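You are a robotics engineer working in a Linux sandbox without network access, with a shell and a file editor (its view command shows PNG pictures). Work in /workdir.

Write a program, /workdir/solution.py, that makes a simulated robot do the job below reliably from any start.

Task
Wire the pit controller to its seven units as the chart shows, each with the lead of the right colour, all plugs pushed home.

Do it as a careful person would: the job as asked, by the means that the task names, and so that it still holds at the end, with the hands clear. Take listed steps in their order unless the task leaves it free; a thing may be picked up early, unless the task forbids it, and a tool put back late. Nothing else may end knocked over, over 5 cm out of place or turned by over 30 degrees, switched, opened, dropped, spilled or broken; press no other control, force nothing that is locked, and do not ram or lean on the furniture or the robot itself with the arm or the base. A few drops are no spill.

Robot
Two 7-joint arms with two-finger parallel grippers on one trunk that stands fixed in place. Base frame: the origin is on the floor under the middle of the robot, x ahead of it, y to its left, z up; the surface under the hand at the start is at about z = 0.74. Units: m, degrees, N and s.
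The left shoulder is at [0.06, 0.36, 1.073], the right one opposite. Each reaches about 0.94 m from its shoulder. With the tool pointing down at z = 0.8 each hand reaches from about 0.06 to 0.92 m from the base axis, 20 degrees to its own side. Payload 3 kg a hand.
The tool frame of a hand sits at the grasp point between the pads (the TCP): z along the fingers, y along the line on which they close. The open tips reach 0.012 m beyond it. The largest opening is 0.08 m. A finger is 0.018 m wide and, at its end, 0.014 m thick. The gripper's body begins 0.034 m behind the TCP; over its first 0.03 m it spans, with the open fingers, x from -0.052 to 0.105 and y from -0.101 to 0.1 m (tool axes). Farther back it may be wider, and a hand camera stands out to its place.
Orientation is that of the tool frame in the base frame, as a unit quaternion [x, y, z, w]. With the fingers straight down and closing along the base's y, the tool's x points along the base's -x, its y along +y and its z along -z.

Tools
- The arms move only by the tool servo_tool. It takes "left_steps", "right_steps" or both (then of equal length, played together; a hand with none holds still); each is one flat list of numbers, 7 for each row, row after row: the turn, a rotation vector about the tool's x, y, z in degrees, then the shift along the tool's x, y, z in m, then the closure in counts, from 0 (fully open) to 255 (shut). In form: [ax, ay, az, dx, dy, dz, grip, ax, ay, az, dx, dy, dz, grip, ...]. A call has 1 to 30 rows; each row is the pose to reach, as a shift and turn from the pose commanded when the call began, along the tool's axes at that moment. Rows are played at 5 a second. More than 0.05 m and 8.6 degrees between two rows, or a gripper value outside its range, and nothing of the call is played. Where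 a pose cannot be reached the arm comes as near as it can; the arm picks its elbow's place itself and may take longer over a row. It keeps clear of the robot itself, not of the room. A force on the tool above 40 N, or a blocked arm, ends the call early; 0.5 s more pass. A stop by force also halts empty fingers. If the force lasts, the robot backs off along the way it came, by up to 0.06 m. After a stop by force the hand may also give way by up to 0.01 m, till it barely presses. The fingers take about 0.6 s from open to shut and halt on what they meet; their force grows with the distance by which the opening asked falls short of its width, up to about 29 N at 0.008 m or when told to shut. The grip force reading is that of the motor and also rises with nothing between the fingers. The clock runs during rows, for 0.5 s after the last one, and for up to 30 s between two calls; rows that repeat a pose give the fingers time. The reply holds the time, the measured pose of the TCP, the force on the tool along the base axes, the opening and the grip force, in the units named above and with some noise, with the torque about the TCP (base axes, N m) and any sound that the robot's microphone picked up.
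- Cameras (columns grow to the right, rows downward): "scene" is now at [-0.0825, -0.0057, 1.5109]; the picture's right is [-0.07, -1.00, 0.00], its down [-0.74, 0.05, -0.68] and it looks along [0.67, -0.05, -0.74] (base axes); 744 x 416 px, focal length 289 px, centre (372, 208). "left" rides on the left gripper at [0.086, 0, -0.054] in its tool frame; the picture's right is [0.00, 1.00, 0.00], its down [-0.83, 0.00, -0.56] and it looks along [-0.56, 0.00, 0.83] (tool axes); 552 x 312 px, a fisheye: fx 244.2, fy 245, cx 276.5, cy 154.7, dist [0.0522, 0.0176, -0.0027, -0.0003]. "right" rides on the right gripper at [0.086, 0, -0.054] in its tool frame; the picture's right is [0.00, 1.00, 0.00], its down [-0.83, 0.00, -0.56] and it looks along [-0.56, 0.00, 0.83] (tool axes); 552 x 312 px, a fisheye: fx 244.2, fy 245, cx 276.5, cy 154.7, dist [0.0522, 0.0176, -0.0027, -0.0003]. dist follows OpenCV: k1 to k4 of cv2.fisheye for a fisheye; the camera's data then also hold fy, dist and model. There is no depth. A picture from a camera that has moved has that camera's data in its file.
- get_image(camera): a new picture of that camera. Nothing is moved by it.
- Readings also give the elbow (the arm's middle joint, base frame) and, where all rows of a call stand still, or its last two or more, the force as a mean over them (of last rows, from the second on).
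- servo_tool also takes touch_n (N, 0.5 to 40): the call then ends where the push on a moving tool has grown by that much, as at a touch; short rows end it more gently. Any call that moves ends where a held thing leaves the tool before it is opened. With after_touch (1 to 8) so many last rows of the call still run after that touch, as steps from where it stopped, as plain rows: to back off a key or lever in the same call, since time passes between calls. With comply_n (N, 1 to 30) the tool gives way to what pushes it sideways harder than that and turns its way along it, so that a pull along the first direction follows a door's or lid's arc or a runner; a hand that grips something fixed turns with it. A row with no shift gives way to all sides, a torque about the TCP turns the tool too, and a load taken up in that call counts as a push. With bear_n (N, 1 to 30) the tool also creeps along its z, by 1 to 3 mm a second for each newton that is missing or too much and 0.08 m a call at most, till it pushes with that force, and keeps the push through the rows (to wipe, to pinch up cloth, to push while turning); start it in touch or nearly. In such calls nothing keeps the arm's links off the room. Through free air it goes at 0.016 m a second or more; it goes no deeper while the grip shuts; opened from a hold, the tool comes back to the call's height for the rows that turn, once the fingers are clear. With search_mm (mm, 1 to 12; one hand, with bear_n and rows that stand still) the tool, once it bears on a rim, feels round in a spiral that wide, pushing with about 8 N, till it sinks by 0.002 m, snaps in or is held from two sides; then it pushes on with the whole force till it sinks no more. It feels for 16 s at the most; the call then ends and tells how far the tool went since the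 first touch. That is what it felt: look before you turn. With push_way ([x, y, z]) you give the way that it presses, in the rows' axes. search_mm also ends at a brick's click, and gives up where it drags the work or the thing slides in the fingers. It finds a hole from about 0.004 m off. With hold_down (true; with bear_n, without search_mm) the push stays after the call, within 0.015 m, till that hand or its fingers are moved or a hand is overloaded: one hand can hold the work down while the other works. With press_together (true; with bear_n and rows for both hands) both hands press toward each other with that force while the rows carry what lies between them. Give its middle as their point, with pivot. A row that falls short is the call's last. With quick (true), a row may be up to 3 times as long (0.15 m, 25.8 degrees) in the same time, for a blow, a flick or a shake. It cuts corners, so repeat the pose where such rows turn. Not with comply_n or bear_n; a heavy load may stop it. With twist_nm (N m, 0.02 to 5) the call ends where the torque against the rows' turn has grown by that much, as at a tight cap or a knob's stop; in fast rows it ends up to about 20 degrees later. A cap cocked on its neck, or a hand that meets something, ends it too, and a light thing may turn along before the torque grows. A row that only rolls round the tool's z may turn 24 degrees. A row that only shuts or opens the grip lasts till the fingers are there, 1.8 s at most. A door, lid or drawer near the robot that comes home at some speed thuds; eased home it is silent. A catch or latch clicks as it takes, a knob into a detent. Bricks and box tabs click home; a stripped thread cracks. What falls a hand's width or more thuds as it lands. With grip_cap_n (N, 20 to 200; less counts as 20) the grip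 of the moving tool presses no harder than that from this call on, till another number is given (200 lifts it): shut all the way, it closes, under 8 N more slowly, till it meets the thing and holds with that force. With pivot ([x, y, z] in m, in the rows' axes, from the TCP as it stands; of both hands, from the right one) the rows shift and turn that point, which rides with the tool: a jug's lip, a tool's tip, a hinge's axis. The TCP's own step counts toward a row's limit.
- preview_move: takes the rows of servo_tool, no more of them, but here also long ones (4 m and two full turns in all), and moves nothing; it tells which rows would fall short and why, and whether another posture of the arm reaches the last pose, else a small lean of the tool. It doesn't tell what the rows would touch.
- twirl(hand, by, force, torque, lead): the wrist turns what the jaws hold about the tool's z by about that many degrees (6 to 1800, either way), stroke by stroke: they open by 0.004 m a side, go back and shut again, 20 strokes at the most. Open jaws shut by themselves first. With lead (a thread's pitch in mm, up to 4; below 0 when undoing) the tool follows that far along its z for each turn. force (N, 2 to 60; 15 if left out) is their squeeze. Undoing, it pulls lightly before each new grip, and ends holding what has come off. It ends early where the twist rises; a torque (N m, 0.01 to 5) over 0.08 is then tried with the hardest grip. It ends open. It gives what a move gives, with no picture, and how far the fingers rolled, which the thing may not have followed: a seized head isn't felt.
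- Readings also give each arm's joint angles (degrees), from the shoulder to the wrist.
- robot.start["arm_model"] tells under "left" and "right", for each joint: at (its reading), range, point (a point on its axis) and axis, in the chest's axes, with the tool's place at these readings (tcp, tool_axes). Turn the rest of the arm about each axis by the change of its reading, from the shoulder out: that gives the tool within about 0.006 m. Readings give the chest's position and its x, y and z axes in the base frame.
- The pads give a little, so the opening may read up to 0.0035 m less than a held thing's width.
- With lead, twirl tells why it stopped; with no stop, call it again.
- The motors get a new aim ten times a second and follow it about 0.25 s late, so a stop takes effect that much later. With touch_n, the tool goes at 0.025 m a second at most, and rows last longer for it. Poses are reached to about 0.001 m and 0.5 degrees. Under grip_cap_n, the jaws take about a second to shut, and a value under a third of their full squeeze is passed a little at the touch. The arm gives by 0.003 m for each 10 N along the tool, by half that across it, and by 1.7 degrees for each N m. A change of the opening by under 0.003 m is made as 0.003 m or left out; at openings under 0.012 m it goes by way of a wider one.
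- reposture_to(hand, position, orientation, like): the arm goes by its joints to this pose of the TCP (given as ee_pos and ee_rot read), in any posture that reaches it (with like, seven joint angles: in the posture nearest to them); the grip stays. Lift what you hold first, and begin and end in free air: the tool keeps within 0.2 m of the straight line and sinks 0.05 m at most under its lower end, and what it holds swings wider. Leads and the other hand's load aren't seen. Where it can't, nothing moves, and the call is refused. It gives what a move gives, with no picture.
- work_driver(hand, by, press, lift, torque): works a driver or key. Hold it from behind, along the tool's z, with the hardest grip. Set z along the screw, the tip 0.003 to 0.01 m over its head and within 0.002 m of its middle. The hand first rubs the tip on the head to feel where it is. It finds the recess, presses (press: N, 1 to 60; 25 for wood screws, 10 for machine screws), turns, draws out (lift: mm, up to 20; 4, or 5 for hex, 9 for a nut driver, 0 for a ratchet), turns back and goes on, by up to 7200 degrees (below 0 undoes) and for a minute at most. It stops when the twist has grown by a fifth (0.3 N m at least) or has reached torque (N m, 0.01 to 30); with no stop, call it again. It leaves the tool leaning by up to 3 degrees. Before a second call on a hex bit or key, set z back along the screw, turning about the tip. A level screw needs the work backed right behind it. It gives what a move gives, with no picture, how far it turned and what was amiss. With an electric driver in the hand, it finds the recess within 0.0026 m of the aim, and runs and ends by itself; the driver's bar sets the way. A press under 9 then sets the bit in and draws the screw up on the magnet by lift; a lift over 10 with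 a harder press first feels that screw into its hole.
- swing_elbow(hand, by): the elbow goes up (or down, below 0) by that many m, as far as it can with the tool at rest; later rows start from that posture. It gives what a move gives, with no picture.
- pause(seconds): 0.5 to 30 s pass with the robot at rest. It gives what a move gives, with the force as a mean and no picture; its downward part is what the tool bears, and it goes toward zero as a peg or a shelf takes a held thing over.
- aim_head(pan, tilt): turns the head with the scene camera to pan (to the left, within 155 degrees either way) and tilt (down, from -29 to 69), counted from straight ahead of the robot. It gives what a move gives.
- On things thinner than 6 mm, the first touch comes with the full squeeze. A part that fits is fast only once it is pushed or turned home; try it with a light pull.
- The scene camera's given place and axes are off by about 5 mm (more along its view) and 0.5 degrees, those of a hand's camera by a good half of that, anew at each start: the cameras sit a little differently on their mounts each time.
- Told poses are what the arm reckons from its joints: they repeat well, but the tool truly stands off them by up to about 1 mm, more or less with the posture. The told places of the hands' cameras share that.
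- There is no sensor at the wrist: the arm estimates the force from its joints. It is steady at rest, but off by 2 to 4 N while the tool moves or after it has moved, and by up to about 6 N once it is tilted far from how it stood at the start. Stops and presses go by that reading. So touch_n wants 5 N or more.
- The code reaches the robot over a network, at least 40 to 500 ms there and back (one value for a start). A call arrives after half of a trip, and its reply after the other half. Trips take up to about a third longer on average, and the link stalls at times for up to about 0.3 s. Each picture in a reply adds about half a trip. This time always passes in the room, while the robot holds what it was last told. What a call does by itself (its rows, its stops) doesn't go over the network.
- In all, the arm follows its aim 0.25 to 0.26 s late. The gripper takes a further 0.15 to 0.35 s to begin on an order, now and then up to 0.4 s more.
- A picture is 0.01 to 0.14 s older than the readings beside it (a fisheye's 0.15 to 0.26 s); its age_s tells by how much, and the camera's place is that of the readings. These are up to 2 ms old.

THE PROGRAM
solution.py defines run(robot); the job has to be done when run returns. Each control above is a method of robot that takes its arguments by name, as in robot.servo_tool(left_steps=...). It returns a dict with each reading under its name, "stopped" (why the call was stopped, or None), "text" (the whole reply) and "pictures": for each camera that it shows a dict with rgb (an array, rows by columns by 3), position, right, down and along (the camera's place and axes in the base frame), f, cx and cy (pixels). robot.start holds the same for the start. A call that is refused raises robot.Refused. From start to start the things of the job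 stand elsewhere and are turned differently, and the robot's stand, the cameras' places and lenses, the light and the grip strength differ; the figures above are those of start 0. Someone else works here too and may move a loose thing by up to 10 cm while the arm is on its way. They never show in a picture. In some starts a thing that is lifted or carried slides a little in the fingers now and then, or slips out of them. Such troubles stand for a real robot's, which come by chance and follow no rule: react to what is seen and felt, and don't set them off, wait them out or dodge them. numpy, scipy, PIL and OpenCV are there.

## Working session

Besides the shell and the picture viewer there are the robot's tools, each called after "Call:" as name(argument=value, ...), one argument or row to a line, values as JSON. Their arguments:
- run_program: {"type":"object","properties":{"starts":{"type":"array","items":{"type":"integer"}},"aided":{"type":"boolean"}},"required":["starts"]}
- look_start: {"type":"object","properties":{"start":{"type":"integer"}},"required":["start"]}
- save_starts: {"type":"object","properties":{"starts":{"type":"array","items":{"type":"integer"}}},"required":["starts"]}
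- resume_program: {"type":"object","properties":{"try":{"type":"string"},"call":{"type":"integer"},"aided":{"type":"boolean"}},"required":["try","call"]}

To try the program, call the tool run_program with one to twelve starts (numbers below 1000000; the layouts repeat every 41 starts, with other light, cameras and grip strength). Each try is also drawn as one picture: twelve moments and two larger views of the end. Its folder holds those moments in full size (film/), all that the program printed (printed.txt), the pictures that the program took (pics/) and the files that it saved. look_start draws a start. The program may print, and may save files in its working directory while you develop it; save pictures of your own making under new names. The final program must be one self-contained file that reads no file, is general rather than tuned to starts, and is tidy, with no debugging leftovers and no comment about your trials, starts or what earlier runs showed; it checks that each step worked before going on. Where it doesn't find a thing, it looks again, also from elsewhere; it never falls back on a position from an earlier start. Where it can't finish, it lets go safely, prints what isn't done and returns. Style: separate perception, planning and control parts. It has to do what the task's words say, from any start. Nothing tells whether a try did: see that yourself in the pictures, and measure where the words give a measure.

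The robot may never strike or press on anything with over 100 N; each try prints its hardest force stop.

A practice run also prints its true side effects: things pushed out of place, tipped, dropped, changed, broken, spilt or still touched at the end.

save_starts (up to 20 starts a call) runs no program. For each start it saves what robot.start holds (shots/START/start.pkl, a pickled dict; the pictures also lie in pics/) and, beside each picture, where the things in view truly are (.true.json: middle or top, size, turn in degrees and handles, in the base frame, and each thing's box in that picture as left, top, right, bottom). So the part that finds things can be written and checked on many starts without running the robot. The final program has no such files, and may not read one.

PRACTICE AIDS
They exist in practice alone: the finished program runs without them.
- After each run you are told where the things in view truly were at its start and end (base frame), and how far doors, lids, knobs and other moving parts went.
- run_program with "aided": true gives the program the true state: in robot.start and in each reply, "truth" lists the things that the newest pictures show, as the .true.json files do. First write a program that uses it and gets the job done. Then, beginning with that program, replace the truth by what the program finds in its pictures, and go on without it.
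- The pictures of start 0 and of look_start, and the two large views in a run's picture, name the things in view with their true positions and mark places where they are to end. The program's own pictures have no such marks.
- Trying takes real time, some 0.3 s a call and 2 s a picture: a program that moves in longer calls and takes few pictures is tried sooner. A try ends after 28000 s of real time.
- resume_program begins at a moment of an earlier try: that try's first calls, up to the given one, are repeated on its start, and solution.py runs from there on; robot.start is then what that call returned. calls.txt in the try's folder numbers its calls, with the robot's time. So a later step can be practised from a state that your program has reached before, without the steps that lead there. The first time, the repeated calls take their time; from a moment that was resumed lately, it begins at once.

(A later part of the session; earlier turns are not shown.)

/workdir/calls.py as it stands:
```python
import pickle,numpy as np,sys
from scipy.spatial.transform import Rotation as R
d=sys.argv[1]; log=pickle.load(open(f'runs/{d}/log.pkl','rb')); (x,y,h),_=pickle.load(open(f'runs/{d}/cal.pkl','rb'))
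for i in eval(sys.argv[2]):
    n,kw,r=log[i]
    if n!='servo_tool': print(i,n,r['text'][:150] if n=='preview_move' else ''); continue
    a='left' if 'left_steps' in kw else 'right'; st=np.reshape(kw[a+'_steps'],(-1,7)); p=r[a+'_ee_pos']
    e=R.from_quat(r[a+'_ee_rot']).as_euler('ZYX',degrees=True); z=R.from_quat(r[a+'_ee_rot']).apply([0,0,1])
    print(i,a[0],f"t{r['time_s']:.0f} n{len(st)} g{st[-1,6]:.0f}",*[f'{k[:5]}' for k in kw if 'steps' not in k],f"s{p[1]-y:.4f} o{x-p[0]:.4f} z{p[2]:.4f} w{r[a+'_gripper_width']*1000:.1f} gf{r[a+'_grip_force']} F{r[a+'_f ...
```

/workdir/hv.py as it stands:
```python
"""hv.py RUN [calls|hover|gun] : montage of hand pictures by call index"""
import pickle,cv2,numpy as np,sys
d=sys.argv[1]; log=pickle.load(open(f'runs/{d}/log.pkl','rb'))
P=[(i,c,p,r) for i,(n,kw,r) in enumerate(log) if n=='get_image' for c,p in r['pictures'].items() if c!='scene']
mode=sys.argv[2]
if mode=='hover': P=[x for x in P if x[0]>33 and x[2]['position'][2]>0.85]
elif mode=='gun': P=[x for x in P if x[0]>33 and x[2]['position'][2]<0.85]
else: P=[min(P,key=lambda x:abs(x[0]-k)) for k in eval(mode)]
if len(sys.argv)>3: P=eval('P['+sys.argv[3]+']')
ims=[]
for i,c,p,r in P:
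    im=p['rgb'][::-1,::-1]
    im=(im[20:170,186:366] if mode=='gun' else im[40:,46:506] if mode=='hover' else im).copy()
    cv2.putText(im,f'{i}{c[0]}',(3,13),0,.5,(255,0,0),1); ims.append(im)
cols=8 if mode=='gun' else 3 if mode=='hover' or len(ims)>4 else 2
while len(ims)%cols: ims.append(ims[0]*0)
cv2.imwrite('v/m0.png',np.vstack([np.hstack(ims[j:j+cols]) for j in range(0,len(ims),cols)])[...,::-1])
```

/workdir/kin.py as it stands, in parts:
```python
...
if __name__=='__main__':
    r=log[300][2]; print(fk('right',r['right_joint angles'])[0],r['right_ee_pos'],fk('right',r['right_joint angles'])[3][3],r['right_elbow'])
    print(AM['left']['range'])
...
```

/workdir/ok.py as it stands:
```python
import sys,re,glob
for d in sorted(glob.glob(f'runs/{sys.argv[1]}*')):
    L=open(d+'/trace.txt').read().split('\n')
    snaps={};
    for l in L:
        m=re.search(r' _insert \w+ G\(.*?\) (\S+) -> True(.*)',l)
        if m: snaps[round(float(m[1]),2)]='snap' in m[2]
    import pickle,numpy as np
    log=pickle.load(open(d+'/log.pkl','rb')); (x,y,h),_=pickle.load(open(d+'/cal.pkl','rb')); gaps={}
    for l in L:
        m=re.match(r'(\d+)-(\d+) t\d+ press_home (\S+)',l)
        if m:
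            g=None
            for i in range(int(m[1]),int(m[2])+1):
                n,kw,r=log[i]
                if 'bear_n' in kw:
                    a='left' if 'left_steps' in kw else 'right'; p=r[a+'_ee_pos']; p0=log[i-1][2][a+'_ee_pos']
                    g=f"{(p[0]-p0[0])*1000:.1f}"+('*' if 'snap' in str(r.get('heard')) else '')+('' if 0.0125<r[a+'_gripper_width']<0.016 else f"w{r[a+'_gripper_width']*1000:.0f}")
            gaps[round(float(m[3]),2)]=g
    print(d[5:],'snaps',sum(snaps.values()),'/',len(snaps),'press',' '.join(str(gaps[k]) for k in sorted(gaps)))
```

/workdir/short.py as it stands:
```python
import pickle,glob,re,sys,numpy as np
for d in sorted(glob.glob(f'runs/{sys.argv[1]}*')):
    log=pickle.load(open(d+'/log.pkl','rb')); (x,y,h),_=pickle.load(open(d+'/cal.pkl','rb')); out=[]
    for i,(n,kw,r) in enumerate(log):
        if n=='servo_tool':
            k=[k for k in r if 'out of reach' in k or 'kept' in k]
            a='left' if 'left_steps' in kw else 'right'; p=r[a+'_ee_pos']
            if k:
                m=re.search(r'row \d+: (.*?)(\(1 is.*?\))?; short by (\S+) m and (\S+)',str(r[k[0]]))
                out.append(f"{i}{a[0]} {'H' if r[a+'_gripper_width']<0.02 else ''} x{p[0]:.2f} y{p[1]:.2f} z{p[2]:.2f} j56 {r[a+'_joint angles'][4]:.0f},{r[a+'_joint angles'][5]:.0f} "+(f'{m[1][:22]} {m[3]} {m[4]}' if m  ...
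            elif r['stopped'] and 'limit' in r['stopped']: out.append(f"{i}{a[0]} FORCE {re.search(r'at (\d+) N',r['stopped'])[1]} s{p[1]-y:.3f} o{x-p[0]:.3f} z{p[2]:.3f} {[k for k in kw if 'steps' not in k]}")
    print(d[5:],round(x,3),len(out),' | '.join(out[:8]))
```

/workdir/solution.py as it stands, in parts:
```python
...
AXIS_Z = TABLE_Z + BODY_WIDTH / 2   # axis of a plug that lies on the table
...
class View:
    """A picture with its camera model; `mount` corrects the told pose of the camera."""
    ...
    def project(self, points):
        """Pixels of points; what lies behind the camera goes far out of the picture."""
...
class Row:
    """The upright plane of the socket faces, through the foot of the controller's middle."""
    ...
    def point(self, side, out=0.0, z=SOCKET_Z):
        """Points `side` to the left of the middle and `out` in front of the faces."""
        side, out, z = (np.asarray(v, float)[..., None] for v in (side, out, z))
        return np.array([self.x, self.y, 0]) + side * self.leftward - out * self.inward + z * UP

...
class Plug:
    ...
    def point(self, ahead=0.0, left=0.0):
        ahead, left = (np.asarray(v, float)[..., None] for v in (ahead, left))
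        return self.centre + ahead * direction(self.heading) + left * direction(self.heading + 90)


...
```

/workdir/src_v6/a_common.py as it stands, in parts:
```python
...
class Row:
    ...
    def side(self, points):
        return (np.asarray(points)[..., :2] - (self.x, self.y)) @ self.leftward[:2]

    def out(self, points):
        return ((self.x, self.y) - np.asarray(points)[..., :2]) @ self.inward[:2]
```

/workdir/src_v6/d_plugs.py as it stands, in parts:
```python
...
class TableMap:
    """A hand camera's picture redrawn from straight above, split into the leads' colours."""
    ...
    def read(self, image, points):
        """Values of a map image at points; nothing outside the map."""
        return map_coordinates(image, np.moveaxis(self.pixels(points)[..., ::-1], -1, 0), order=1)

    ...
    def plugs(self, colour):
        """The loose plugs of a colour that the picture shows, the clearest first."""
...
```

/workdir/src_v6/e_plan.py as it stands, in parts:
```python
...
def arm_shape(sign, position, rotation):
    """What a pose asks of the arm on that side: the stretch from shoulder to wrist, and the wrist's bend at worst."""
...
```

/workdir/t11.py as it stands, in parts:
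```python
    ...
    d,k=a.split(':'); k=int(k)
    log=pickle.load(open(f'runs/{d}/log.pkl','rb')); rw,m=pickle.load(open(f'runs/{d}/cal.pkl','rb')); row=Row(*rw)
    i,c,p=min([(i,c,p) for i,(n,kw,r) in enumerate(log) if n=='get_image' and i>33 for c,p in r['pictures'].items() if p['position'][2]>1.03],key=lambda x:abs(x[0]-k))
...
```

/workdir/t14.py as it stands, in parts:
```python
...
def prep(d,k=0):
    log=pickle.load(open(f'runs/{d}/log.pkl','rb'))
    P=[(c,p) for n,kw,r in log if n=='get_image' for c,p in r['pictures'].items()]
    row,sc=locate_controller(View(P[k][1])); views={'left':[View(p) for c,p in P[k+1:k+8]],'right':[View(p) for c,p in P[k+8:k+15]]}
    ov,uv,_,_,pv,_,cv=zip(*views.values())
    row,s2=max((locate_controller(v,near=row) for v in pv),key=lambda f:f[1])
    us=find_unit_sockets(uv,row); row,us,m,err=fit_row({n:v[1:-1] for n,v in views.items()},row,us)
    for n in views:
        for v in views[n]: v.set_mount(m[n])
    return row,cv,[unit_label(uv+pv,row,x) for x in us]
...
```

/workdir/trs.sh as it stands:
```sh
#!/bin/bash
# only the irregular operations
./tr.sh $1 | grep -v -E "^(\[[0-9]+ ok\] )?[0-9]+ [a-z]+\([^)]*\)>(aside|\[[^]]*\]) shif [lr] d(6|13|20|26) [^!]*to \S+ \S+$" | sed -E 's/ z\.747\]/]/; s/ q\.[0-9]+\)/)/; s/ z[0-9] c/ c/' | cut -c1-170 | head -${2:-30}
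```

```bash
cd /workdir && python3 ok.py 024 && python3 short.py 024 | cut -c1-330; for r in 103 101; do echo == $r; ./trs.sh 024_start$r 48; done
```

```text
024_start101 snaps 14 / 14 press 0.3 0.2 0.1 0.1 0.2 0.1 0.2 0.2 0.2 0.1 0.1 -0.1 0.1 0.1
024_start103 snaps 14 / 14 press 0.4 0.2 0.4 0.2 0.4 0.4 0.5 0.4 0.2 0.5 0.3 0.5 0.2 -0.2
024_start104 snaps 14 / 14 press 0.3 0.3 0.3 0.3 0.3 0.2 0.4 0.4 0.2 0.5 0.2 0.2 0.3 0.2
024_start112 snaps 14 / 14 press 0.1 0.2 0.2 0.1 0.2 0.2 0.1 0.4 0.2 0.1 0.3 0.1 0.2 0.1
024_start113 snaps 14 / 14 press 0.3 0.3 0.6 0.3 0.3 0.5 0.3 0.2 0.1 0.3 0.5 0.2 0.3 0.3
024_start117 snaps 14 / 14 press 0.2 0.2 0.3 0.1 0.1 0.4 0.5 0.1 0.2 0.2 0.0 0.7 0.3 0.4
024_start121 snaps 14 / 14 press 0.6 0.1 0.3 0.2 0.3 0.6 0.2 0.4 0.1 0.3 0.2 0.2 0.2 0.3
024_start89 snaps 14 / 14 press 0.2 0.2 0.2 0.1 0.1 0.2 0.1 0.2 0.3 0.2 0.3 0.2 0.1 0.1
024_start93 snaps 14 / 14 press 0.5 0.4 0.3 0.3 0.2 0.1 0.1 0.2 0.2 0.2 0.2 0.3 0.2 0.1
024_start94 snaps 14 / 14 press 0.3 0.3 0.4 0.3 0.2 0.2 0.2 0.3 0.1 0.1 0.1 0.2 0.1 0.2
024_start98 snaps 14 / 14 press 0.2 0.1 0.2 0.2 0.2 0.2 0.2 0.3 0.2 0.2 0.2 0.2 0.3 1.5
024_start99 snaps 14 / 14 press 0.2 0.2 0.1 0.1 0.1 0.3 0.1 0.2 0.1 0.2 0.1 0.1 0.3 0.3
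024_start101 0.675 0 
024_start103 0.675 8 540r FORCE 40 s-0.329 o0.033 z0.789 ['bear_n', 'push_way'] | 589r FORCE 41 s-0.329 o0.032 z0.786 ['bear_n', 'push_way'] | 647r H x0.53 y-0.46 z0.77 j56 2,-32 joint 6 at its end  0.014 0.0 | 766r FORCE 40 s-0.330 o0.031 z0.790 ['bear_n', 'push_way'] | 872r H x0.53 y-0.45 z0.77 j56 1,-33 joint 6 at its end  0.
024_start104 0.626 0 
024_start112 0.674 1 333r  x0.56 y-0.39 z0.95 j56 163,-32 joint 5, 6 at its end  0.022 2.0
024_start113 0.725 0 
024_start117 0.725 0 
024_start121 0.674 2 342l FORCE 41 s-0.001 o0.026 z0.787 ['bear_n', 'push_way'] | 344l FORCE 40 s-0.000 o0.019 z0.785 ['bear_n', 'push_way']
024_start89 0.725 0 
024_start93 0.675 0 
024_start94 0.675 0 
024_start98 0.676 2 509r H x0.47 y-0.11 z0.76 j56 0,-33 joint 6 at its end  0.014 0.0 | 521r H x0.47 y-0.11 z0.77 j56 2,-33 joint 6 at its end  0.011 0.0
024_start99 0.725 0 
== 103
(black red green purple white blue yellow)
169 red(s-.146 o.128 h-14)>LIFT shif l d26 V c.23 to s.062 o.090
[3 ok] 442 UNPLUG blue -.1080 425 blue  notfound
454 blue(s-.112 o.201 h179)>LIFT noplan
460 blue(s-.113 o.149 h-4)>LIFT shif r d6 V c.31 to s-.238 o.255
475 blue(s-.236 o.255 h-1)>S-.329 shif r d13 V c.02 to s-.288 o.090
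505 blue(s-.287 o.090 h-5)>S-.329 _insert!w14.6 [s-.330 o.062 z.794] plug r d26 c.43 FAIL
548 blue(s-.287 o.094 h-4)>S-.329 _insert!w14.6 [s-.330 o.065 z.786] plug r d26 turn10 c1.79 FAIL
595 blue(s-.285 o.097 h4)>S-.329 shif r d6 V c.08 to s-.388 o.120
624 blue(s-.388 o.121 h-7)>S-.329 _carry!w14.6 [s-.387 o.140 z.765] plug r d26 c.00 FAIL
652 blue(s-.389 o.121 h-10)>S-.329
671 blue(s-.389 o.121 h-10)>LIFT shif r d13 V c.06 to s-.238 o.255
702 blue(s-.238 o.256 h-2)>S-.329 shif r d13 V c.02 to s-.288 o.090
731 blue(s-.287 o.091 h-6)>S-.329 _insert!w14.7 [s-.330 o.139 z.796] plug r d26 c.40 FAIL
775 blue(s-.286 o.094 h-6)>S-.329 _insert!w14.6 [s-.333 o.061 z.789] plug r d26 turn10 c1.62 FAIL
820 blue(s-.284 o.097 h3)>S-.329 shif r d6 V c.08 to s-.375 o.120
849 blue(s-.375 o.121 h-6)>S-.329 _carry!w14.6 [s-.374 o.144 z.768] plug r d26 c.00 FAIL
877 blue(s-.375 o.121 h-7)>S-.329 == blue  failed
[2 ok] 963 blue(s-.375 o.121 h-7)>S-.329 _carry!w14.7 [s-.372 o.143 z.768] plug r d26 c.00 FAIL
991 blue(s-.375 o.122 h-8)>S-.329 _insert!w14.6 [s-.328 o.125 z.781] plug r d26 turn10 c1.13 FAIL
1036 blue(s-.373 o.122 h-9)>S-.329 shif r d6 V c.11 to s-.300 o.090
1065 blue(s-.300 o.092 h-4)>S-.329 _insert!w14.6 [s-.328 o.065 z.788] plug r d26 c.40 FAIL
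1108 blue(s-.299 o.096 h-2)>S-.329
1127 blue(s-.299 o.096 h-3)>LIFT shif r d6 V c.08 to s-.100 o.120
1157 blue(s-.100 o.120 h-3)>S-.329 _insert!w14.6 [s-.329 o.062 z.794] plug r d26 c.46 FAIL
1188 blue(s-.099 o.124 h-3)>S-.329 shif l d6 V c.08 to s-.150 o.135
1205 blue(s-.148 o.174 h-24)>S-.108 w2.6 shif l d82 V c1.64 to s-.113 o.120
[2 ok]
== 101
(black red green purple white blue yellow)
105 black(s.087 o.118 h19)>LIFT shif l d13 V c.11 to s.100 o.090
[2 ok] 165 red(s-.151 o.091 h9)>LIFT shif l d13 V c.06 to s.050 o.090
179 red(s.330 o.205 h53)>S.286 close!w30.4 [s.325 o.208 z.763]  STOP plug l d20 c.46 FAIL
189 red(s.331 o.206 h58)>S.286 shif r d6 turn-15 c.85 to s.250 o.090
252 white  notfound
[1 ok] 273 green(s-.219 o.026 h13)>S.000 w2.2 shif r d142 V c2.00 to s-.113 o.135
286 green(s-.172 o.139 h-11)>S.000 close!w28.4 [s-.169 o.159 z.764]  STOP shif l d34 V c3.16 to s-.088 o.135 FAIL
297 green(s-.173 o.138 h-11)>S.000 w2.9 shif l d130 V c2.93 to s-.088 o.135
310 green(s-.126 o.145 h-17)>S.000 w2.9 shif l d94 V c1.71 to s-.063 o.135
324 green(s-.054 o.134 h13)>S.000 w3.2 shif l d58 V c1.62 to s-.025 o.120
338 green(s-.012 o.126 h24)>S.000 w28.9 shif l d6 turn45 V c1.58 to s.012 o.120 FAIL
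348 green(s-.034 o.123 h-11)>S.000 w3.4 shif l d82 V c1.67 to s-.013 o.120
362 green(s-.002 o.122 h22)>S.000 close!w25.8 [s-.017 o.212 z.767]  STOP shif l d106 V c2.13 to s.025 o.120 FAIL
372 UNPLUG green -.2548 370 green(s-.005 o.125 h22)>S.000 w.0
383 green(s-.006 o.126 h22)>S.000 w3.0 shif r d94 V c2.12 to s-.000 o.090
396 green(s.010 o.086 h22)>S.000 w3.0 shif r d70 V c1.40 to s.012 o.150
409 green(s.026 o.154 h23)>S.000 w3.2 shif r d46 V c1.45 to s.012 o.105
422 green(s.024 o.108 h15)>S.000 w3.1 shif r d46 V c1.25 to s.012 o.150
435 green(s.022 o.150 h12)>S.000 w3.0 shif r d70 V c1.46 to s.012 o.105
448 green(s.032 o.109 h27)>S.000 w3.0 shif r d70 V c1.44 to s.025 o.180
461 green(s.034 o.184 h20)>S.000 w3.1 shif r d58 V c1.36 to s.012 o.135
474 green(s.026 o.138 h22)>S.000 shif r d6 turn30 V c1.47 to s.025 o.180
[2 ok] 758 press -.2548  w.0
(green)
847 UNPLUG green .0000 
858 green(s-.040 o.132 h-101)>LIFT shif r d26 turn15 V c.88 to s-.225 o.135
[2 ok]
```

```bash
cd /workdir && python3 calls.py 024_start103 "list(range(519,546))" | cut -c1-190; python3 hv.py 024_start103 "[506,526,549,1178,1250,425]"
```

```text
519 get_image 
520 l t1488 n4 g0 s0.5753 o0.2254 z1.0706 w80.0 gf0.0 F[-0.1, 0.3, -0.6]  
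521 r t1490 n7 g0 s-0.2925 o0.0861 z0.9179 w80.0 gf0.1 F[1.5, 1.4, 0.8]  
522 get_image 
523 preview_move every row is in reach
524 r t1494 n9 g159 s-0.2861 o0.1048 z0.8037 w30.6 gf0.0 F[-0.2, 0.7, 0.6]  
525 r t1497 n9 g159 touch s-0.2853 o0.1035 z0.7603 w30.6 gf0.1 F[1.2, 1.9, 0.7]  
526 r t1498 n3 g255 s-0.2853 o0.1036 z0.7604 w14.6 gf31.7 F[1.5, 1.8, 0.6]  
527 r t1500 n1 g255 s-0.2854 o0.1039 z0.7658 w14.6 gf32.3 F[0.7, 1.1, -0.8]  
528 r t1508 n9 g255 touch s-0.3280 o0.0647 z0.7932 w14.6 gf32.2 F[2.0, 0.7, -1.3]  
529 get_image 
530 r t1510 n10 g255 touch s-0.3274 o0.0521 z0.7931 w14.6 gf32.2 F[-0.3, 1.9, -2.0]   the force on the tool changed by as much as was asked; the 
531 r t1518 n5 g255 bear_ push_ searc s-0.3298 o0.0407 z0.7926 w14.6 gf32.1 F[1.9, 2.2, -0.1]   it sank and bears again, or is held from two sides; the com [0.0113, -0.002, -0.0004]
532 r t1520 n8 g255 bear_ push_ s-0.3299 o0.0360 z0.7914 w14.7 gf32.2 F[-19.5, 2.5, 5.7]  
533 r t1522 n5 g255 bear_ push_ s-0.3297 o0.0359 z0.7910 w14.6 gf31.8 F[-5.6, 0.0, 2.3]  
534 r t1527 n22 g255 bear_ push_ s-0.3295 o0.0351 z0.7906 w14.6 gf31.8 F[-29.7, 0.3, 8.9]  
535 r t1528 n5 g255 bear_ push_ s-0.3296 o0.0355 z0.7903 w14.6 gf31.7 F[-6.4, 2.5, 9.5]  
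536 r t1533 n22 g255 bear_ push_ s-0.3293 o0.0346 z0.7900 w14.6 gf31.5 F[-29.5, 3.3, 16.1]  
537 r t1535 n5 g255 bear_ push_ s-0.3294 o0.0343 z0.7912 w14.6 gf31.7 F[-5.0, 2.5, 6.2]  
538 r t1540 n22 g255 bear_ push_ s-0.3296 o0.0340 z0.7902 w14.6 gf31.7 F[-29.6, 3.2, 14.3]  
539 r t1542 n5 g255 bear_ push_ s-0.3293 o0.0348 z0.7899 w14.6 gf31.8 F[-11.2, 2.6, 16.0]  
540 r t1546 n22 g255 bear_ push_ s-0.3291 o0.0329 z0.7893 w14.6 gf32.1 F[-3.4, 1.7, 3.2]   the force on the tool passed its limit at 40 N (the reading
541 r t1547 n5 g255 bear_ push_ s-0.3290 o0.0339 z0.7941 w14.6 gf32.2 F[-11.2, 2.5, 1.3]  
542 r t1552 n22 g255 bear_ push_ s-0.3290 o0.0317 z0.7909 w14.6 gf32.0 F[-30.7, 2.6, 3.4]  
543 r t1555 n8 g255 bear_ push_ s-0.3293 o0.0634 z0.7939 w14.6 gf31.8 F[2.9, 1.5, -0.6]  
544 r t1558 n2 g255 touch s-0.2852 o0.1041 z0.8244 w14.6 gf32.3 F[1.5, 2.1, 0.4]  
545 r t1562 n13 g255 touch s-0.2857 o0.1038 z0.7610 w14.6 gf32.2 F[1.1, 1.2, 1.8]  
```

View /workdir/v/m0.png

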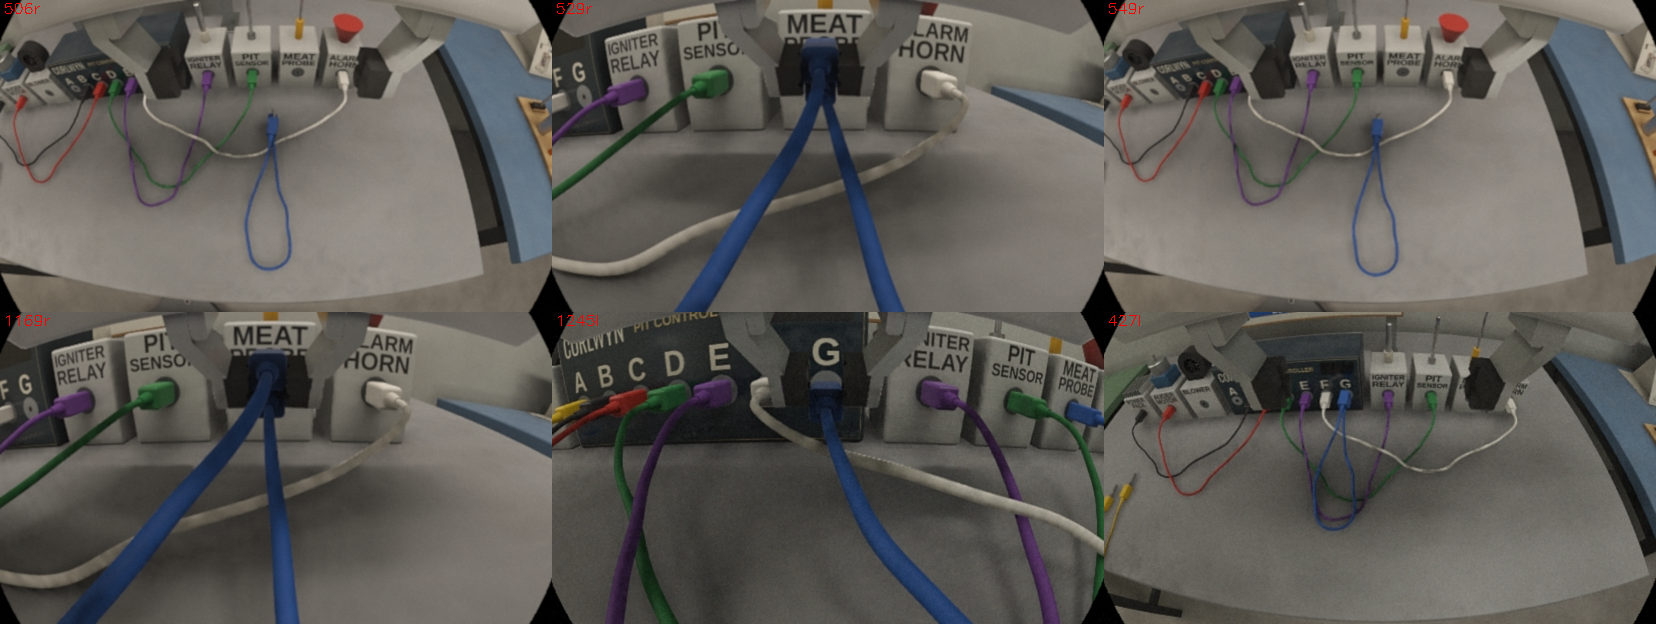

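```bash
cd /workdir && grep -E "^(39[0-9]|4[0-7][0-9])-" runs/024_start103/trace.txt | grep -v -E "_plan_|_holds|_close_at|_work_home" | cut -c1-200; python3 - <<'E'
import pickle
log=pickle.load(open('/workdir/runs/024_start103/log.pkl','rb'))
print([i for i in range(380,480) if log[i][0]=='get_image'])
E
```

```text
394-409 t1136 _find blue -> (blue(s0.236 o0.228 h-5 q0.91)>S-0.108) 
415-415 t1170 _carry right ([s0.239 o0.261 z0.769]) ([s0.239 o0.261 z0.825]) ([s0.169 o0.223 z0.945]) ([s0.065 o0.166 z0.945]) ([s-0.039 o0.108 z0.852]) ([s-0.108 o0.070 z0.825]) ([s-0.108 o0.064 z0.7
417-421 t1199 _insert right G(d26 turn0 tilt30 w30 z2 c0.00) -0.1080 -> True  | w14.6 [s-0.106 o0.032 z0.787] snap 
411-424 t1207 _plug_in blue(s0.236 o0.228 h-5 q0.91)>S-0.108 right G(d26 turn0 tilt30 w30 z2 c0.00) blue(s-0.108 o0.013 h-0 q1.00) -> True  | w22.6 [s-0.108 o0.048 z0.891] snap 
425-441 t1247 _find blue -> None 
394-441 t1247 _plug_in_ends blue -> None 
449-449 t1262 _draw_out right G(d28 turn0 tilt30 w23 z3 c0.00) -> True  | w14.6 [s-0.107 o0.063 z0.792] snappop 
450-450 t1268 _carry right ([s-0.108 o0.070 z0.825]) ([s-0.109 o0.100 z0.825]) ([s-0.110 o0.110 z0.825]) ([s-0.112 o0.134 z0.825]) ([s-0.113 o0.150 z0.825]) -> True  | w14.6 [s-0.113 o0.151 z0.824] sn
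451-453 t1279 _put_down blue(s-0.108 o0.013 h-0 q1.00)>[s-0.108 o0.130 z0.747] right G(d28 turn0 tilt30 w23 z3 c0.00) blue(s-0.113 o0.135 h-0 q1.00) ([s-0.113 o0.150 z0.758]) -> None  | w22.6 [s-0.113
442-453 t1279 _unplug blue -0.1080 -> None 
454-459 t1293 _find blue -> (blue(s-0.112 o0.201 h179 q0.36)>LIFT) 
460-462 t1302 _find blue -> (blue(s-0.113 o0.149 h-4 q0.94)>LIFT) 
470-471 t1368 _carry right ([s-0.112 o0.162 z0.769]) ([s-0.114 o0.150 z0.940]) ([s-0.114 o0.170 z1.318]) ([s-0.000 o0.127 z1.318]) ([s-0.000 o0.107 z1.228]) ([s-0.000 o0.137 z1.188]) ([s-0.036 o0.257 
472-474 t1379 _put_down blue(s-0.113 o0.149 h-4 q0.94)>LIFT right G(d6 turn0 tilt0 w28 z4 c0.31) blue(s-0.238 o0.255 h-0 q1.00) ([s-0.238 o0.248 z0.757]) -> None  | w27.5 [s-0.237 o0.248 z0.890] snapp
466-474 t1379 _shift blue(s-0.113 o0.149 h-4 q0.94)>LIFT right G(d6 turn0 tilt0 w28 z4 c0.31) blue(s-0.238 o0.255 h-0 q1.00) -> True  | w27.5 [s-0.237 o0.248 z0.890] snappop 
442-474 t1379 _lift_free blue 1 -> None 
475-493 t1416 _find blue -> (blue(s-0.236 o0.255 h-1 q0.89)>S-0.329) 
475-670 t1859 _plug_in_ends blue -> None 
[380, 383, 385, 387, 391, 393, 395, 397, 400, 402, 404, 407, 409, 416, 427, 429, 431, 434, 438, 441, 444, 457, 459, 462, 464, 478]
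```

```bash
cd /workdir && cat > zv.py <<'E'
"""zv.py RUN [(call,side,out),...] : zoomed crops round a table spot"""
import pickle,cv2,numpy as np,sys
from solution import *
d=sys.argv[1]; log=pickle.load(open(f'runs/{d}/log.pkl','rb')); r,mounts=pickle.load(open(f'runs/{d}/cal.pkl','rb')); row=Row(*r)
ims=[]
for i,s,o in eval(sys.argv[2]):
    (c,p),=log[i][2]['pictures'].items(); v=View(p,mounts[c]); u=v.project(row.point(s,o,AXIS_Z))
    im=cv2.getRectSubPix(np.ascontiguousarray(p['rgb']),(130,130),(float(u[0]),float(u[1])))[::-1,::-1]
    im=cv2.resize(im,None,fx=2,fy=2,interpolation=cv2.INTER_CUBIC); cv2.putText(im,f'{i}{c[0]}',(3,13),0,.5,(255,0,0),1); ims.append(im)
cols=4
while len(ims)%cols: ims.append(ims[0]*0)
cv2.imwrite('v/m0.png',np.vstack([np.hstack(ims[j:j+cols]) for j in range(0,len(ims),cols)])[...,::-1])
E
cp runs/024_start103/trace.txt /tmp/t103.txt; python3 zv.py 024_start103 "[(393,.23,.2),(395,.23,.2),(402,.23,.2),(407,.23,.2),(409,.23,.22),(416,-.108,.05),(427,-.1,.05),(462,-.11,.15)]"; rm -f trace.txt;  grep -E "blue" /tmp/t103.txt | grep -E "_shift |_plug_in " | head -8 | cut -c1-200
```

```text
52-54 t101 _plan_shift blue(s0.240 o0.048 h-17 q0.76)>aside () -> blue(s0.240 o0.048 h-17 q0.76)>aside right G(d13 turn0 tilt30 w28 z4 c0.30) blue(s0.237 o0.195 h-0 q1.00) 
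55-63 t132 _shift blue(s0.240 o0.048 h-17 q0.76)>aside right G(d13 turn0 tilt30 w28 z4 c0.30) blue(s0.237 o0.195 h-0 q1.00) -> True  | w28.3 [s0.237 o0.196 z0.890]  
82-84 t167 _plan_shift blue(s0.238 o0.188 h8 q0.94)>aside () -> blue(s0.238 o0.188 h8 q0.94)>aside right G(d20 turn0 tilt0 w28 z4 c0.08) blue(s0.237 o0.225 h-0 q1.00) 
85-92 t191 _shift blue(s0.238 o0.188 h8 q0.94)>aside right G(d20 turn0 tilt0 w28 z4 c0.08) blue(s0.237 o0.225 h-0 q1.00) -> True  | w27.5 [s0.237 o0.233 z0.889]  
411-424 t1207 _plug_in blue(s0.236 o0.228 h-5 q0.91)>S-0.108 right G(d26 turn0 tilt30 w30 z2 c0.00) blue(s-0.108 o0.013 h-0 q1.00) -> True  | w22.6 [s-0.108 o0.048 z0.891] snap 
460-459 t1293 _plan_shift blue(s-0.112 o0.201 h179 q0.36)>LIFT () 1.2000 -> None 
463-465 t1305 _plan_shift blue(s-0.113 o0.149 h-4 q0.94)>LIFT () 1.2000 -> blue(s-0.113 o0.149 h-4 q0.94)>LIFT right G(d6 turn0 tilt0 w28 z4 c0.31) blue(s-0.238 o0.255 h-0 q1.00) 
466-474 t1379 _shift blue(s-0.113 o0.149 h-4 q0.94)>LIFT right G(d6 turn0 tilt0 w28 z4 c0.31) blue(s-0.238 o0.255 h-0 q1.00) -> True  | w27.5 [s-0.237 o0.248 z0.890] snappop 
```

View /workdir/v/m0.png

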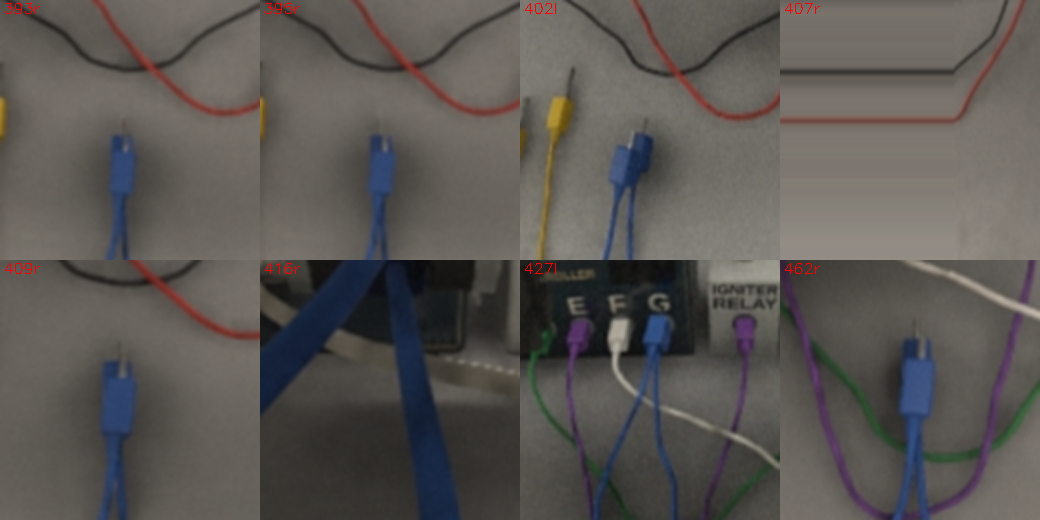

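```bash
cd /workdir && python3 - <<'E'
import pickle
log=pickle.load(open('/workdir/runs/024_start103/log.pkl','rb'))
print([i for i in range(36,100) if log[i][0]=='get_image'])
E
sed -n 1,14p /tmp/t103.txt | cut -c1-170; python3 calls.py 024_start103 "list(range(57,63))+list(range(86,92))" | cut -c1-150
```

```text
[36, 41, 43, 45, 49, 51, 53, 65, 67, 69, 72, 74, 76, 79, 81, 83, 95, 97]
3-47 t81 survey <<run_path>._Recorder object at 0x7f52893b5a90> (left right) 0.0000 -> . 
48-47 t81 wiring_order (yellow black red green purple white blue) -> (black red green purple white blue yellow) 
48-49 t93 look_about black -> None 
50-49 t93 wiring_order (yellow black red green purple white blue) -> (black red green purple white blue yellow) 
50-49 t93 _set_aside red (black) -> None 
50-49 t93 _set_aside green (black red) -> None 
50-49 t93 _set_aside purple (black red green) -> None 
50-49 t93 _set_aside white (black red green purple) -> None 
50-51 t98 _find blue -> (blue(s0.240 o0.048 h-17 q0.76)>aside) 
52-54 t101 _plan_shift blue(s0.240 o0.048 h-17 q0.76)>aside () -> blue(s0.240 o0.048 h-17 q0.76)>aside right G(d13 turn0 tilt30 w28 z4 c0.30) blue(s0.237 o0.195 h-0 q1.00
55-57 t109 _close_at right ([s0.240 o0.048 z0.760]) 0.0280 -> -0.0011  | w14.2 [s0.241 o0.049 z0.759]  
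59-59 t121 _carry right ([s0.246 o0.067 z0.772]) ([s0.246 o0.070 z0.825]) ([s0.244 o0.100 z0.870]) ([s0.242 o0.133 z0.870]) ([s0.239 o0.170 z0.870]) ([s0.237 o0.195 z0.82
60-63 t132 _put_down blue(s0.240 o0.048 h-17 q0.76)>aside right G(d13 turn0 tilt30 w28 z4 c0.30) blue(s0.237 o0.195 h-0 q1.00) ([s0.237 o0.195 z0.760]) -> None  | w28.3 [
55-63 t132 _shift blue(s0.240 o0.048 h-17 q0.76)>aside right G(d13 turn0 tilt30 w28 z4 c0.30) blue(s0.237 o0.195 h-0 q1.00) -> True  | w28.3 [s0.237 o0.196 z0.890]  
57 r t109 n3 g255 s0.2408 o0.0482 z0.7586 w14.2 gf32.3 F[-1.0, 0.9, 1.2]  
58 r t110 n1 g255 s0.2406 o0.0480 z0.7634 w14.2 gf31.9 F[-0.5, 0.4, 0.1]  
59 r t121 n10 g255 touch s0.2374 o0.1939 z0.8255 w14.2 gf31.3 F[0.7, 1.0, -0.1]  
60 r t124 n13 g255 touch s0.2380 o0.1935 z0.7735 w14.2 gf31.7 F[0.4, 2.0, -0.2]   the force on the tool changed by as much as was asked; the 
61 r t125 n2 g255 touch s0.2382 o0.1934 z0.7735 w14.2 gf31.7 F[0.1, 0.6, 0.8]   the force on the tool changed by as much as was asked; the 
62 r t127 n3 g166 s0.2382 o0.1935 z0.7735 w28.3 gf0.1 F[0.1, 0.3, -0.1]  
86 r t173 n10 g166 touch s0.2378 o0.1926 z0.7572 w28.5 gf0.1 F[-1.4, 1.7, 0.1]  
87 r t175 n3 g255 s0.2378 o0.1926 z0.7574 w14.7 gf32.4 F[-0.9, 1.4, 0.6]  
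88 r t176 n1 g255 s0.2376 o0.1928 z0.7620 w14.7 gf31.9 F[-0.5, 1.2, 0.0]  
89 r t180 n7 g255 touch s0.2383 o0.2319 z0.8250 w14.7 gf31.8 F[0.3, 0.7, -0.9]  
90 r t184 n14 g255 touch s0.2384 o0.2318 z0.7575 w14.6 gf31.4 F[1.3, 2.4, 0.0]  
91 r t185 n3 g166 s0.2383 o0.2318 z0.7576 w27.5 gf0.0 F[1.3, 2.3, 0.3]  
```

```bash
cd /workdir && python3 zv.py 024_start103 "[(49,.23,.15),(51,.23,.12),(53,.23,.16),(65,.23,.18)]"; rm -f trace.txt; cat > t16.py <<'E'
import pickle,numpy as np,sys
src=''.join(open(f'src/{f}').read() for f in sorted(__import__('os').listdir('src')) if f[1]=='_'); exec(src)
d='024_start103'; log=pickle.load(open(f'runs/{d}/log.pkl','rb')); r,mounts=pickle.load(open(f'runs/{d}/cal.pkl','rb')); row=Row(*r)
def T(i):
    (c,p),=log[i][2]['pictures'].items(); return TableMap(View(p,mounts[c]),row)
for i in (49,51,53): print(i,[(round(float(row.side(p.centre)),3),round(float(row.out(p.centre)),3),round(p.heading),round(float(p.score),2)) for p in T(i).plugs('blue')])
E
python3 t16.py
```

```text
49 [(0.188, 0.066, -17, 0.75), (0.239, 0.048, -16, 0.75)]
51 [(0.189, 0.065, -20, 0.79), (0.24, 0.048, -17, 0.76)]
53 [(0.188, 0.067, -16, 0.76), (0.239, 0.048, -15, 0.74)]
```

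View /workdir/v/m0.png

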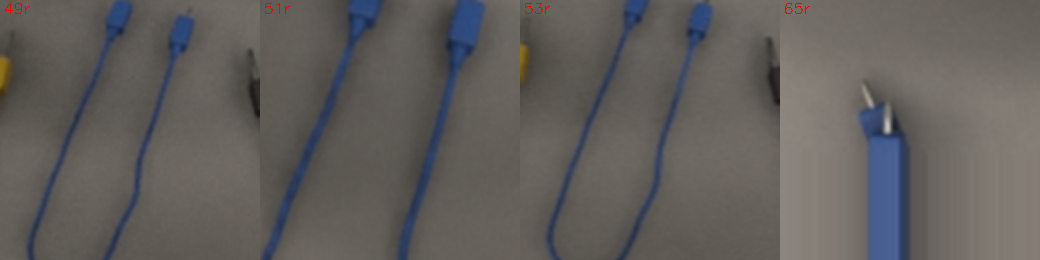

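```bash
cd /workdir && python3 - <<'E'
import pickle,glob,re,numpy as np,os
n=0
for d in sorted(glob.glob('runs/0*')):
    if not os.path.exists(d+'/trace.txt') or not os.path.exists(d+'/log.pkl') or int(d[5:8])<17: continue
    log=pickle.load(open(d+'/log.pkl','rb'))
    for l in open(d+'/trace.txt'):
        m=re.match(r'(\d+)-(\d+) t\d+ _put_down (\w+).*?>(\S+).*? (left|right) G\(d(\d+) turn(\S+) tilt(\d+) w(\d+) z(\d+) c(\S+)\)',l)
        if not m: continue
        a=m[5]; n+=1
        for i in range(int(m[1]),int(m[2])+1):
            nm,kw,r=log[i]
            if nm=='servo_tool' and kw[a+'_steps'][6]<250:
                tilt=np.radians(float(m[8])); z0=0.74+{'4':.0045,'2':.002,'1':.001,'3':.003}.get(m[10],.002)+.0125*np.cos(tilt)+.009*np.sin(tilt)
                dz=r[a+'_ee_pos'][2]-z0
                if dz>0.0055: print(d[5:],i,m[3],m[4][:8],'d'+m[6],'tilt'+m[8],f'high {dz*1000:.0f} w{log[i-1][2][a+"_gripper_width"]*1000:.1f}',end=' | ')
                break
print(n)
E
grep -E "^(25[0-9]|26[0-9]|27[0-9]|36[0-9]|37[0-9]|38[0-3])-" runs/024_start101/trace.txt | grep -v -E "_plan_|_holds|_work_home|_carry|_put_down" | cut -c1-190; python3 hv.py 024_start101 "[274,325,374,475,759,850]"
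```

```text
017_start91 232 red S0.285 d23 tilt30 high 31 w14.6 | 017_start96 525 yellow S0.190 d34 tilt30 high 44 w7.0 | 017_start96 539 yellow S0.190 d154 tilt0 high 6 w3.0 | 018_start100 72 blue aside d20 tilt30 high 8 w14.1 | 018_start159 63 blue aside d20 tilt30 high 30 w14.2 | 018_start159 200 white aside d13 tilt0 high 10 w14.2 | 020_start105 642 white LIFT d142 tilt0 high 211 w2.9 | 020_start105 1138 yellow S0.190 d26 tilt30 high 9 w13.9 | 020_start106 97 yellow aside d13 tilt0 high 15 w14.3 | 020_start107 99 yellow aside d13 tilt0 high 7 w14.2 | 020_start107 345 green S-0.255 d26 tilt30 high 6 w14.2 | 020_start108 305 purple [s-0.080 d106 tilt0 high 11 w2.6 | 020_start115 58 blue aside d13 tilt0 high 15 w14.2 | 023_start152 449 white [s-0.172 d94 tilt0 high 191 w0.0 | 023_start85 210 white S-0.405 d130 tilt0 high 15 w2.6 | 023_start85 345 blue S-0.108 d34 tilt0 high 6 w3.6 | 023_start88 204 white aside d13 tilt30 high 10 w14.2 | 023_start88 254 red S0.036 d26 tilt30 high 10 w14.3 | 023_start90 228 red S0.036 d26 tilt30 high 9 w14.4 | 023_start90 244 red S0.036 d26 tilt30 high 11 w14.4 | 024_start101 322 green S0.000 d94 tilt0 high 14 w2.9 | 024_start101 336 green S0.000 d58 tilt0 high 14 w3.2 | 024_start101 360 green S0.000 d82 tilt0 high 14 w3.4 | 024_start101 394 green S0.000 d94 tilt0 high 6 w3.0 | 024_start101 485 green S0.000 d6 tilt0 high 11 w14.0 | 024_start103 62 blue aside d13 tilt30 high 14 w14.2 | 024_start103 989 blue S-0.329 d26 tilt30 high 8 w14.7 | 024_start89 165 red LIFT d13 tilt0 high 6 w14.0 | 701
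252-253 t733 _find white -> None 
254-253 t733 _set_aside blue (green purple white) -> None 
254-253 t733 _set_aside yellow (green purple white blue) -> None 
254-255 t736 _touches_others green -> False 
256-258 t744 _find green -> (green(s-0.256 o0.061 h-35 q0.71)>S-0.255) 
260-262 t752 _close_at right ([s-0.248 o0.071 z0.757]) 0.0300 -> -0.0004  | w14.2 [s-0.248 o0.071 z0.757] snap 
266-269 t776 _insert right G(d26 turn0 tilt30 w30 z2 c0.00) -0.2548 -> True  | w14.0 [s-0.255 o0.026 z0.789] snap 
260-272 t785 _plug_in green(s-0.256 o0.061 h-35 q0.71)>S-0.255 right G(d26 turn0 tilt30 w30 z2 c0.00) green(s-0.255 o0.013 h0 q1.00) -> True  | w23.0 [s-0.255 o0.045 z0.891] snap 
273-274 t787 _find green -> (green(s-0.219 o0.026 h13 q0.78)>S0.000) 
278-280 t797 _close_at right ([s-0.245 o0.152 z0.753]) 0.0260 -> -0.0002  | w2.2 [s-0.243 o0.151 z0.753] snap 
278-285 t821 _shift green(s-0.219 o0.026 h13 q0.78)>S0.000 right G(d142 turn0 tilt0 w26 z1 c2.00) green(s-0.113 o0.135 h0 q1.00) -> True  | w26.2 [s-0.113 o0.265 z0.891] snappop 
362-363 t986 _find green -> (green(s-0.002 o0.122 h22 q0.79)>S0.000) 
367-368 t993 _close_at left ([s-0.016 o0.213 z0.753]) 0.0260 -> None  | w25.8 [s-0.017 o0.212 z0.767] snap stopped in row 9 (left hand): the force on the too
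367-369 t999 _shift green(s-0.002 o0.122 h22 q0.79)>S0.000 left G(d106 turn0 tilt0 w26 z1 c2.13) green(s0.025 o0.120 h0 q1.00) -> False  | w25.8 [s-0.016 o0.212 z0.890] snap 
370-371 t1000 _find green -> (green(s-0.005 o0.125 h22 q0.82)>S0.000) 
256-371 t1000 _plug_in_ends green -> None 
376-378 t1015 _close_at right ([s-0.255 o0.028 z0.791]) 0.0230 -> -0.0000  | w0.0 [s-0.254 o0.028 z0.790] snappop 
379-379 t1017 _draw_out right G(d28 turn0 tilt30 w23 z3 c0.00) -> True  | w0.0 [s-0.255 o0.064 z0.792] snappop 
372-382 t1025 _unplug green -0.2548 -> None 
372-382 t1025 _lift_free green 1 -> None 
383-384 t1027 _find green -> (green(s-0.006 o0.126 h22 q0.88)>S0.000) 
383-501 t1302 _plug_in_ends green -> None 
254-501 t1302 wire green -> True 
```

View /workdir/v/m0.png

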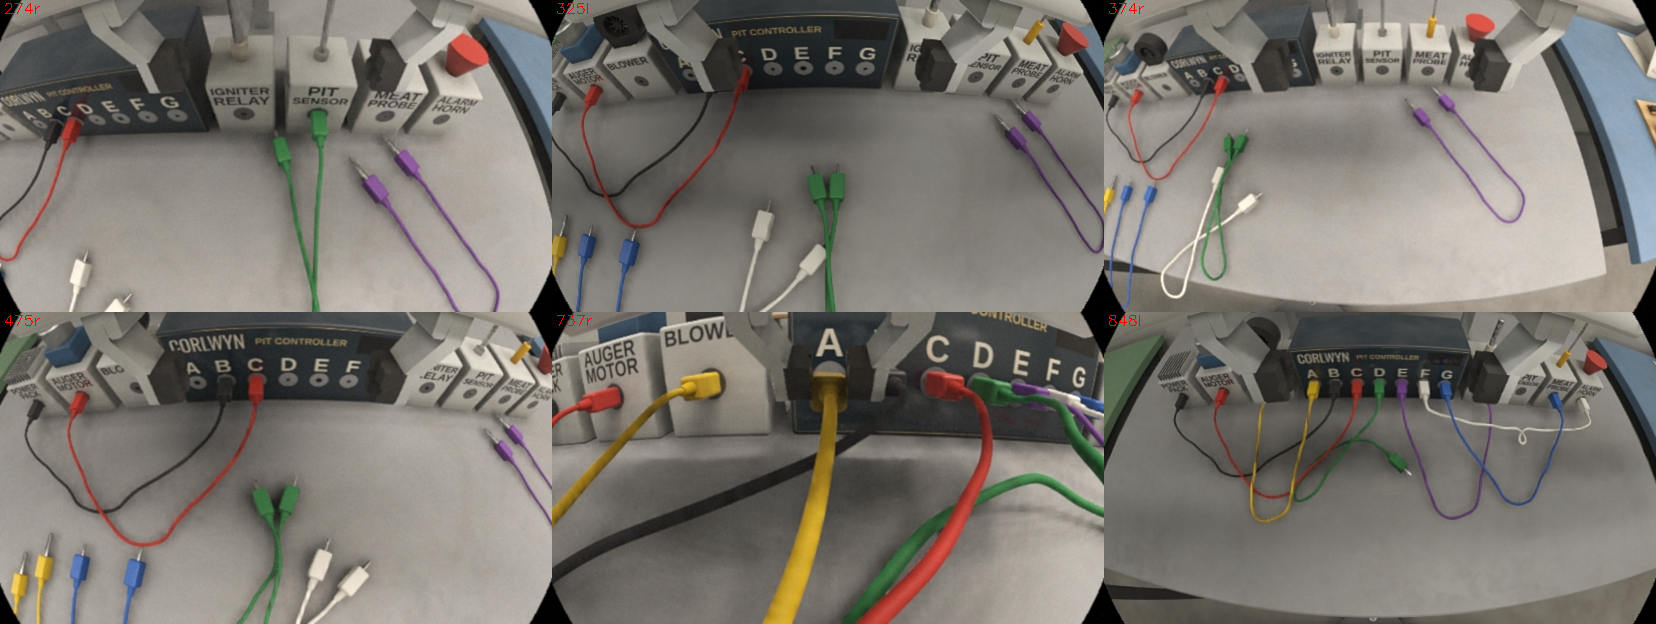

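```bash
cd /workdir && python3 - <<'E'
import pickle,numpy as np
src=''.join(open(f'src/{f}').read() for f in sorted(__import__('os').listdir('src')) if f[1]=='_'); exec(src)
for d,i in (('024_start103',647),('024_start98',509)):
    log=pickle.load(open(f'runs/{d}/log.pkl','rb'))
    r=log[i][2]; print([ (k,v) for k,v in r.items() if 'reach' in k or k=='stopped'])
    for j in range(i-5,i+1):
        r=log[j][2]
        if 'right_ee_pos' in r and log[j][0]=='servo_tool': print(j,r['right_ee_pos'],r['right_joint angles'],np.round(arm_shape(-1,np.array(r['right_ee_pos']),Rotation.from_quat(r['right_ee_rot'])),2))
        else: print(j,r['text'][:100].replace('\n',' '))
E
grep -E "^(50[0-9]|51[0-9]|52[0-9]|53[0-9])-" runs/024_start98/trace.txt | grep -E "_plug_in |_shift " | cut -c1-170
```

```text
[('stopped', None), ('right hand out of reach, approached as far as the arm can', 'row 1 (row 1: joint 6 at its end (1 is at the shoulder); short by 0.014 m and 0.0 degrees)')]
642 every row is in reach
643 [0.539, -0.4633, 0.8027] [-34.1, 28.7, 23.5, 151.0, 14.1, -28.6, -22.9] [  0.34 -28.08]
644 [0.5388, -0.4636, 0.7586] [-23.1, 35.8, 10.0, 147.8, 2.5, -32.5, -11.3] [  0.36 -32.4 ]
645 [0.5388, -0.4637, 0.7587] [-23.2, 35.8, 10.0, 147.8, 2.5, -32.5, -11.4] [  0.36 -32.38]
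646 [0.5388, -0.4636, 0.7625] [-23.3, 35.2, 10.1, 148.2, 2.3, -32.9, -11.3] [  0.36 -32.73]
647 [0.5332, -0.4626, 0.7651] [-23.4, 34.3, 10.2, 149.3, 2.3, -32.5, -11.1] [  0.35 -32.41]
[('stopped', None), ('right hand out of reach, approached as far as the arm can', 'row 1 (row 1: joint 6 at its end (1 is at the shoulder); short by 0.014 m and 0.0 degrees)')]
504 every row is in reach
505 [0.48, -0.1023, 0.8019] [70.2, 36.2, -44.9, 147.4, -37.9, -32.5, 48.6] [  0.34 -27.6 ]
506 [0.4803, -0.1024, 0.757] [38.7, 36.1, -6.1, 147.2, 0.0, -32.9, 6.5] [  0.36 -32.95]
507 [0.4804, -0.1025, 0.7572] [38.8, 36.1, -6.2, 147.3, -0.1, -33.0, 6.6] [  0.36 -32.93]
508 [0.4805, -0.1026, 0.7617] [38.8, 35.1, -6.2, 147.7, -0.1, -32.4, 6.5] [  0.36 -32.43]
509 [0.4746, -0.106, 0.7649] [38.9, 34.2, -6.3, 149.1, 0.0, -32.9, 6.4] [  0.35 -32.78]
505-513 t1468 _plug_in blue(s-0.022 o0.184 h28 q0.75)>S-0.108 right G(d26 turn0 tilt30 w30 z2 c0.00) blue(s-0.108 o0.013 h-0 q1.00) -> False  | w30.0 [s-0.029 o0.195 z0.8
517-525 t1491 _plug_in blue(s-0.023 o0.184 h25 q0.75)>S-0.108 right G(d26 turn10 tilt30 w34 z2 c1.13) blue(s-0.108 o0.013 h-0 q1.00) -> False  | w34.2 [s-0.028 o0.196 z0.
528-531 t1501 _plan_shift blue(s-0.021 o0.186 h26 q0.75)>S-0.108 failed2 4.5000 -> blue(s-0.021 o0.186 h26 q0.75)>S-0.108 left G(d6 turn0 tilt0 w28 z4 c0.19) blue(s-0.025
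532-539 t1526 _shift blue(s-0.021 o0.186 h26 q0.75)>S-0.108 left G(d6 turn0 tilt0 w28 z4 c0.19) blue(s-0.025 o0.150 h-0 q1.00) -> True  | w28.1 [s-0.025 o0.143 z0.889] sn
```

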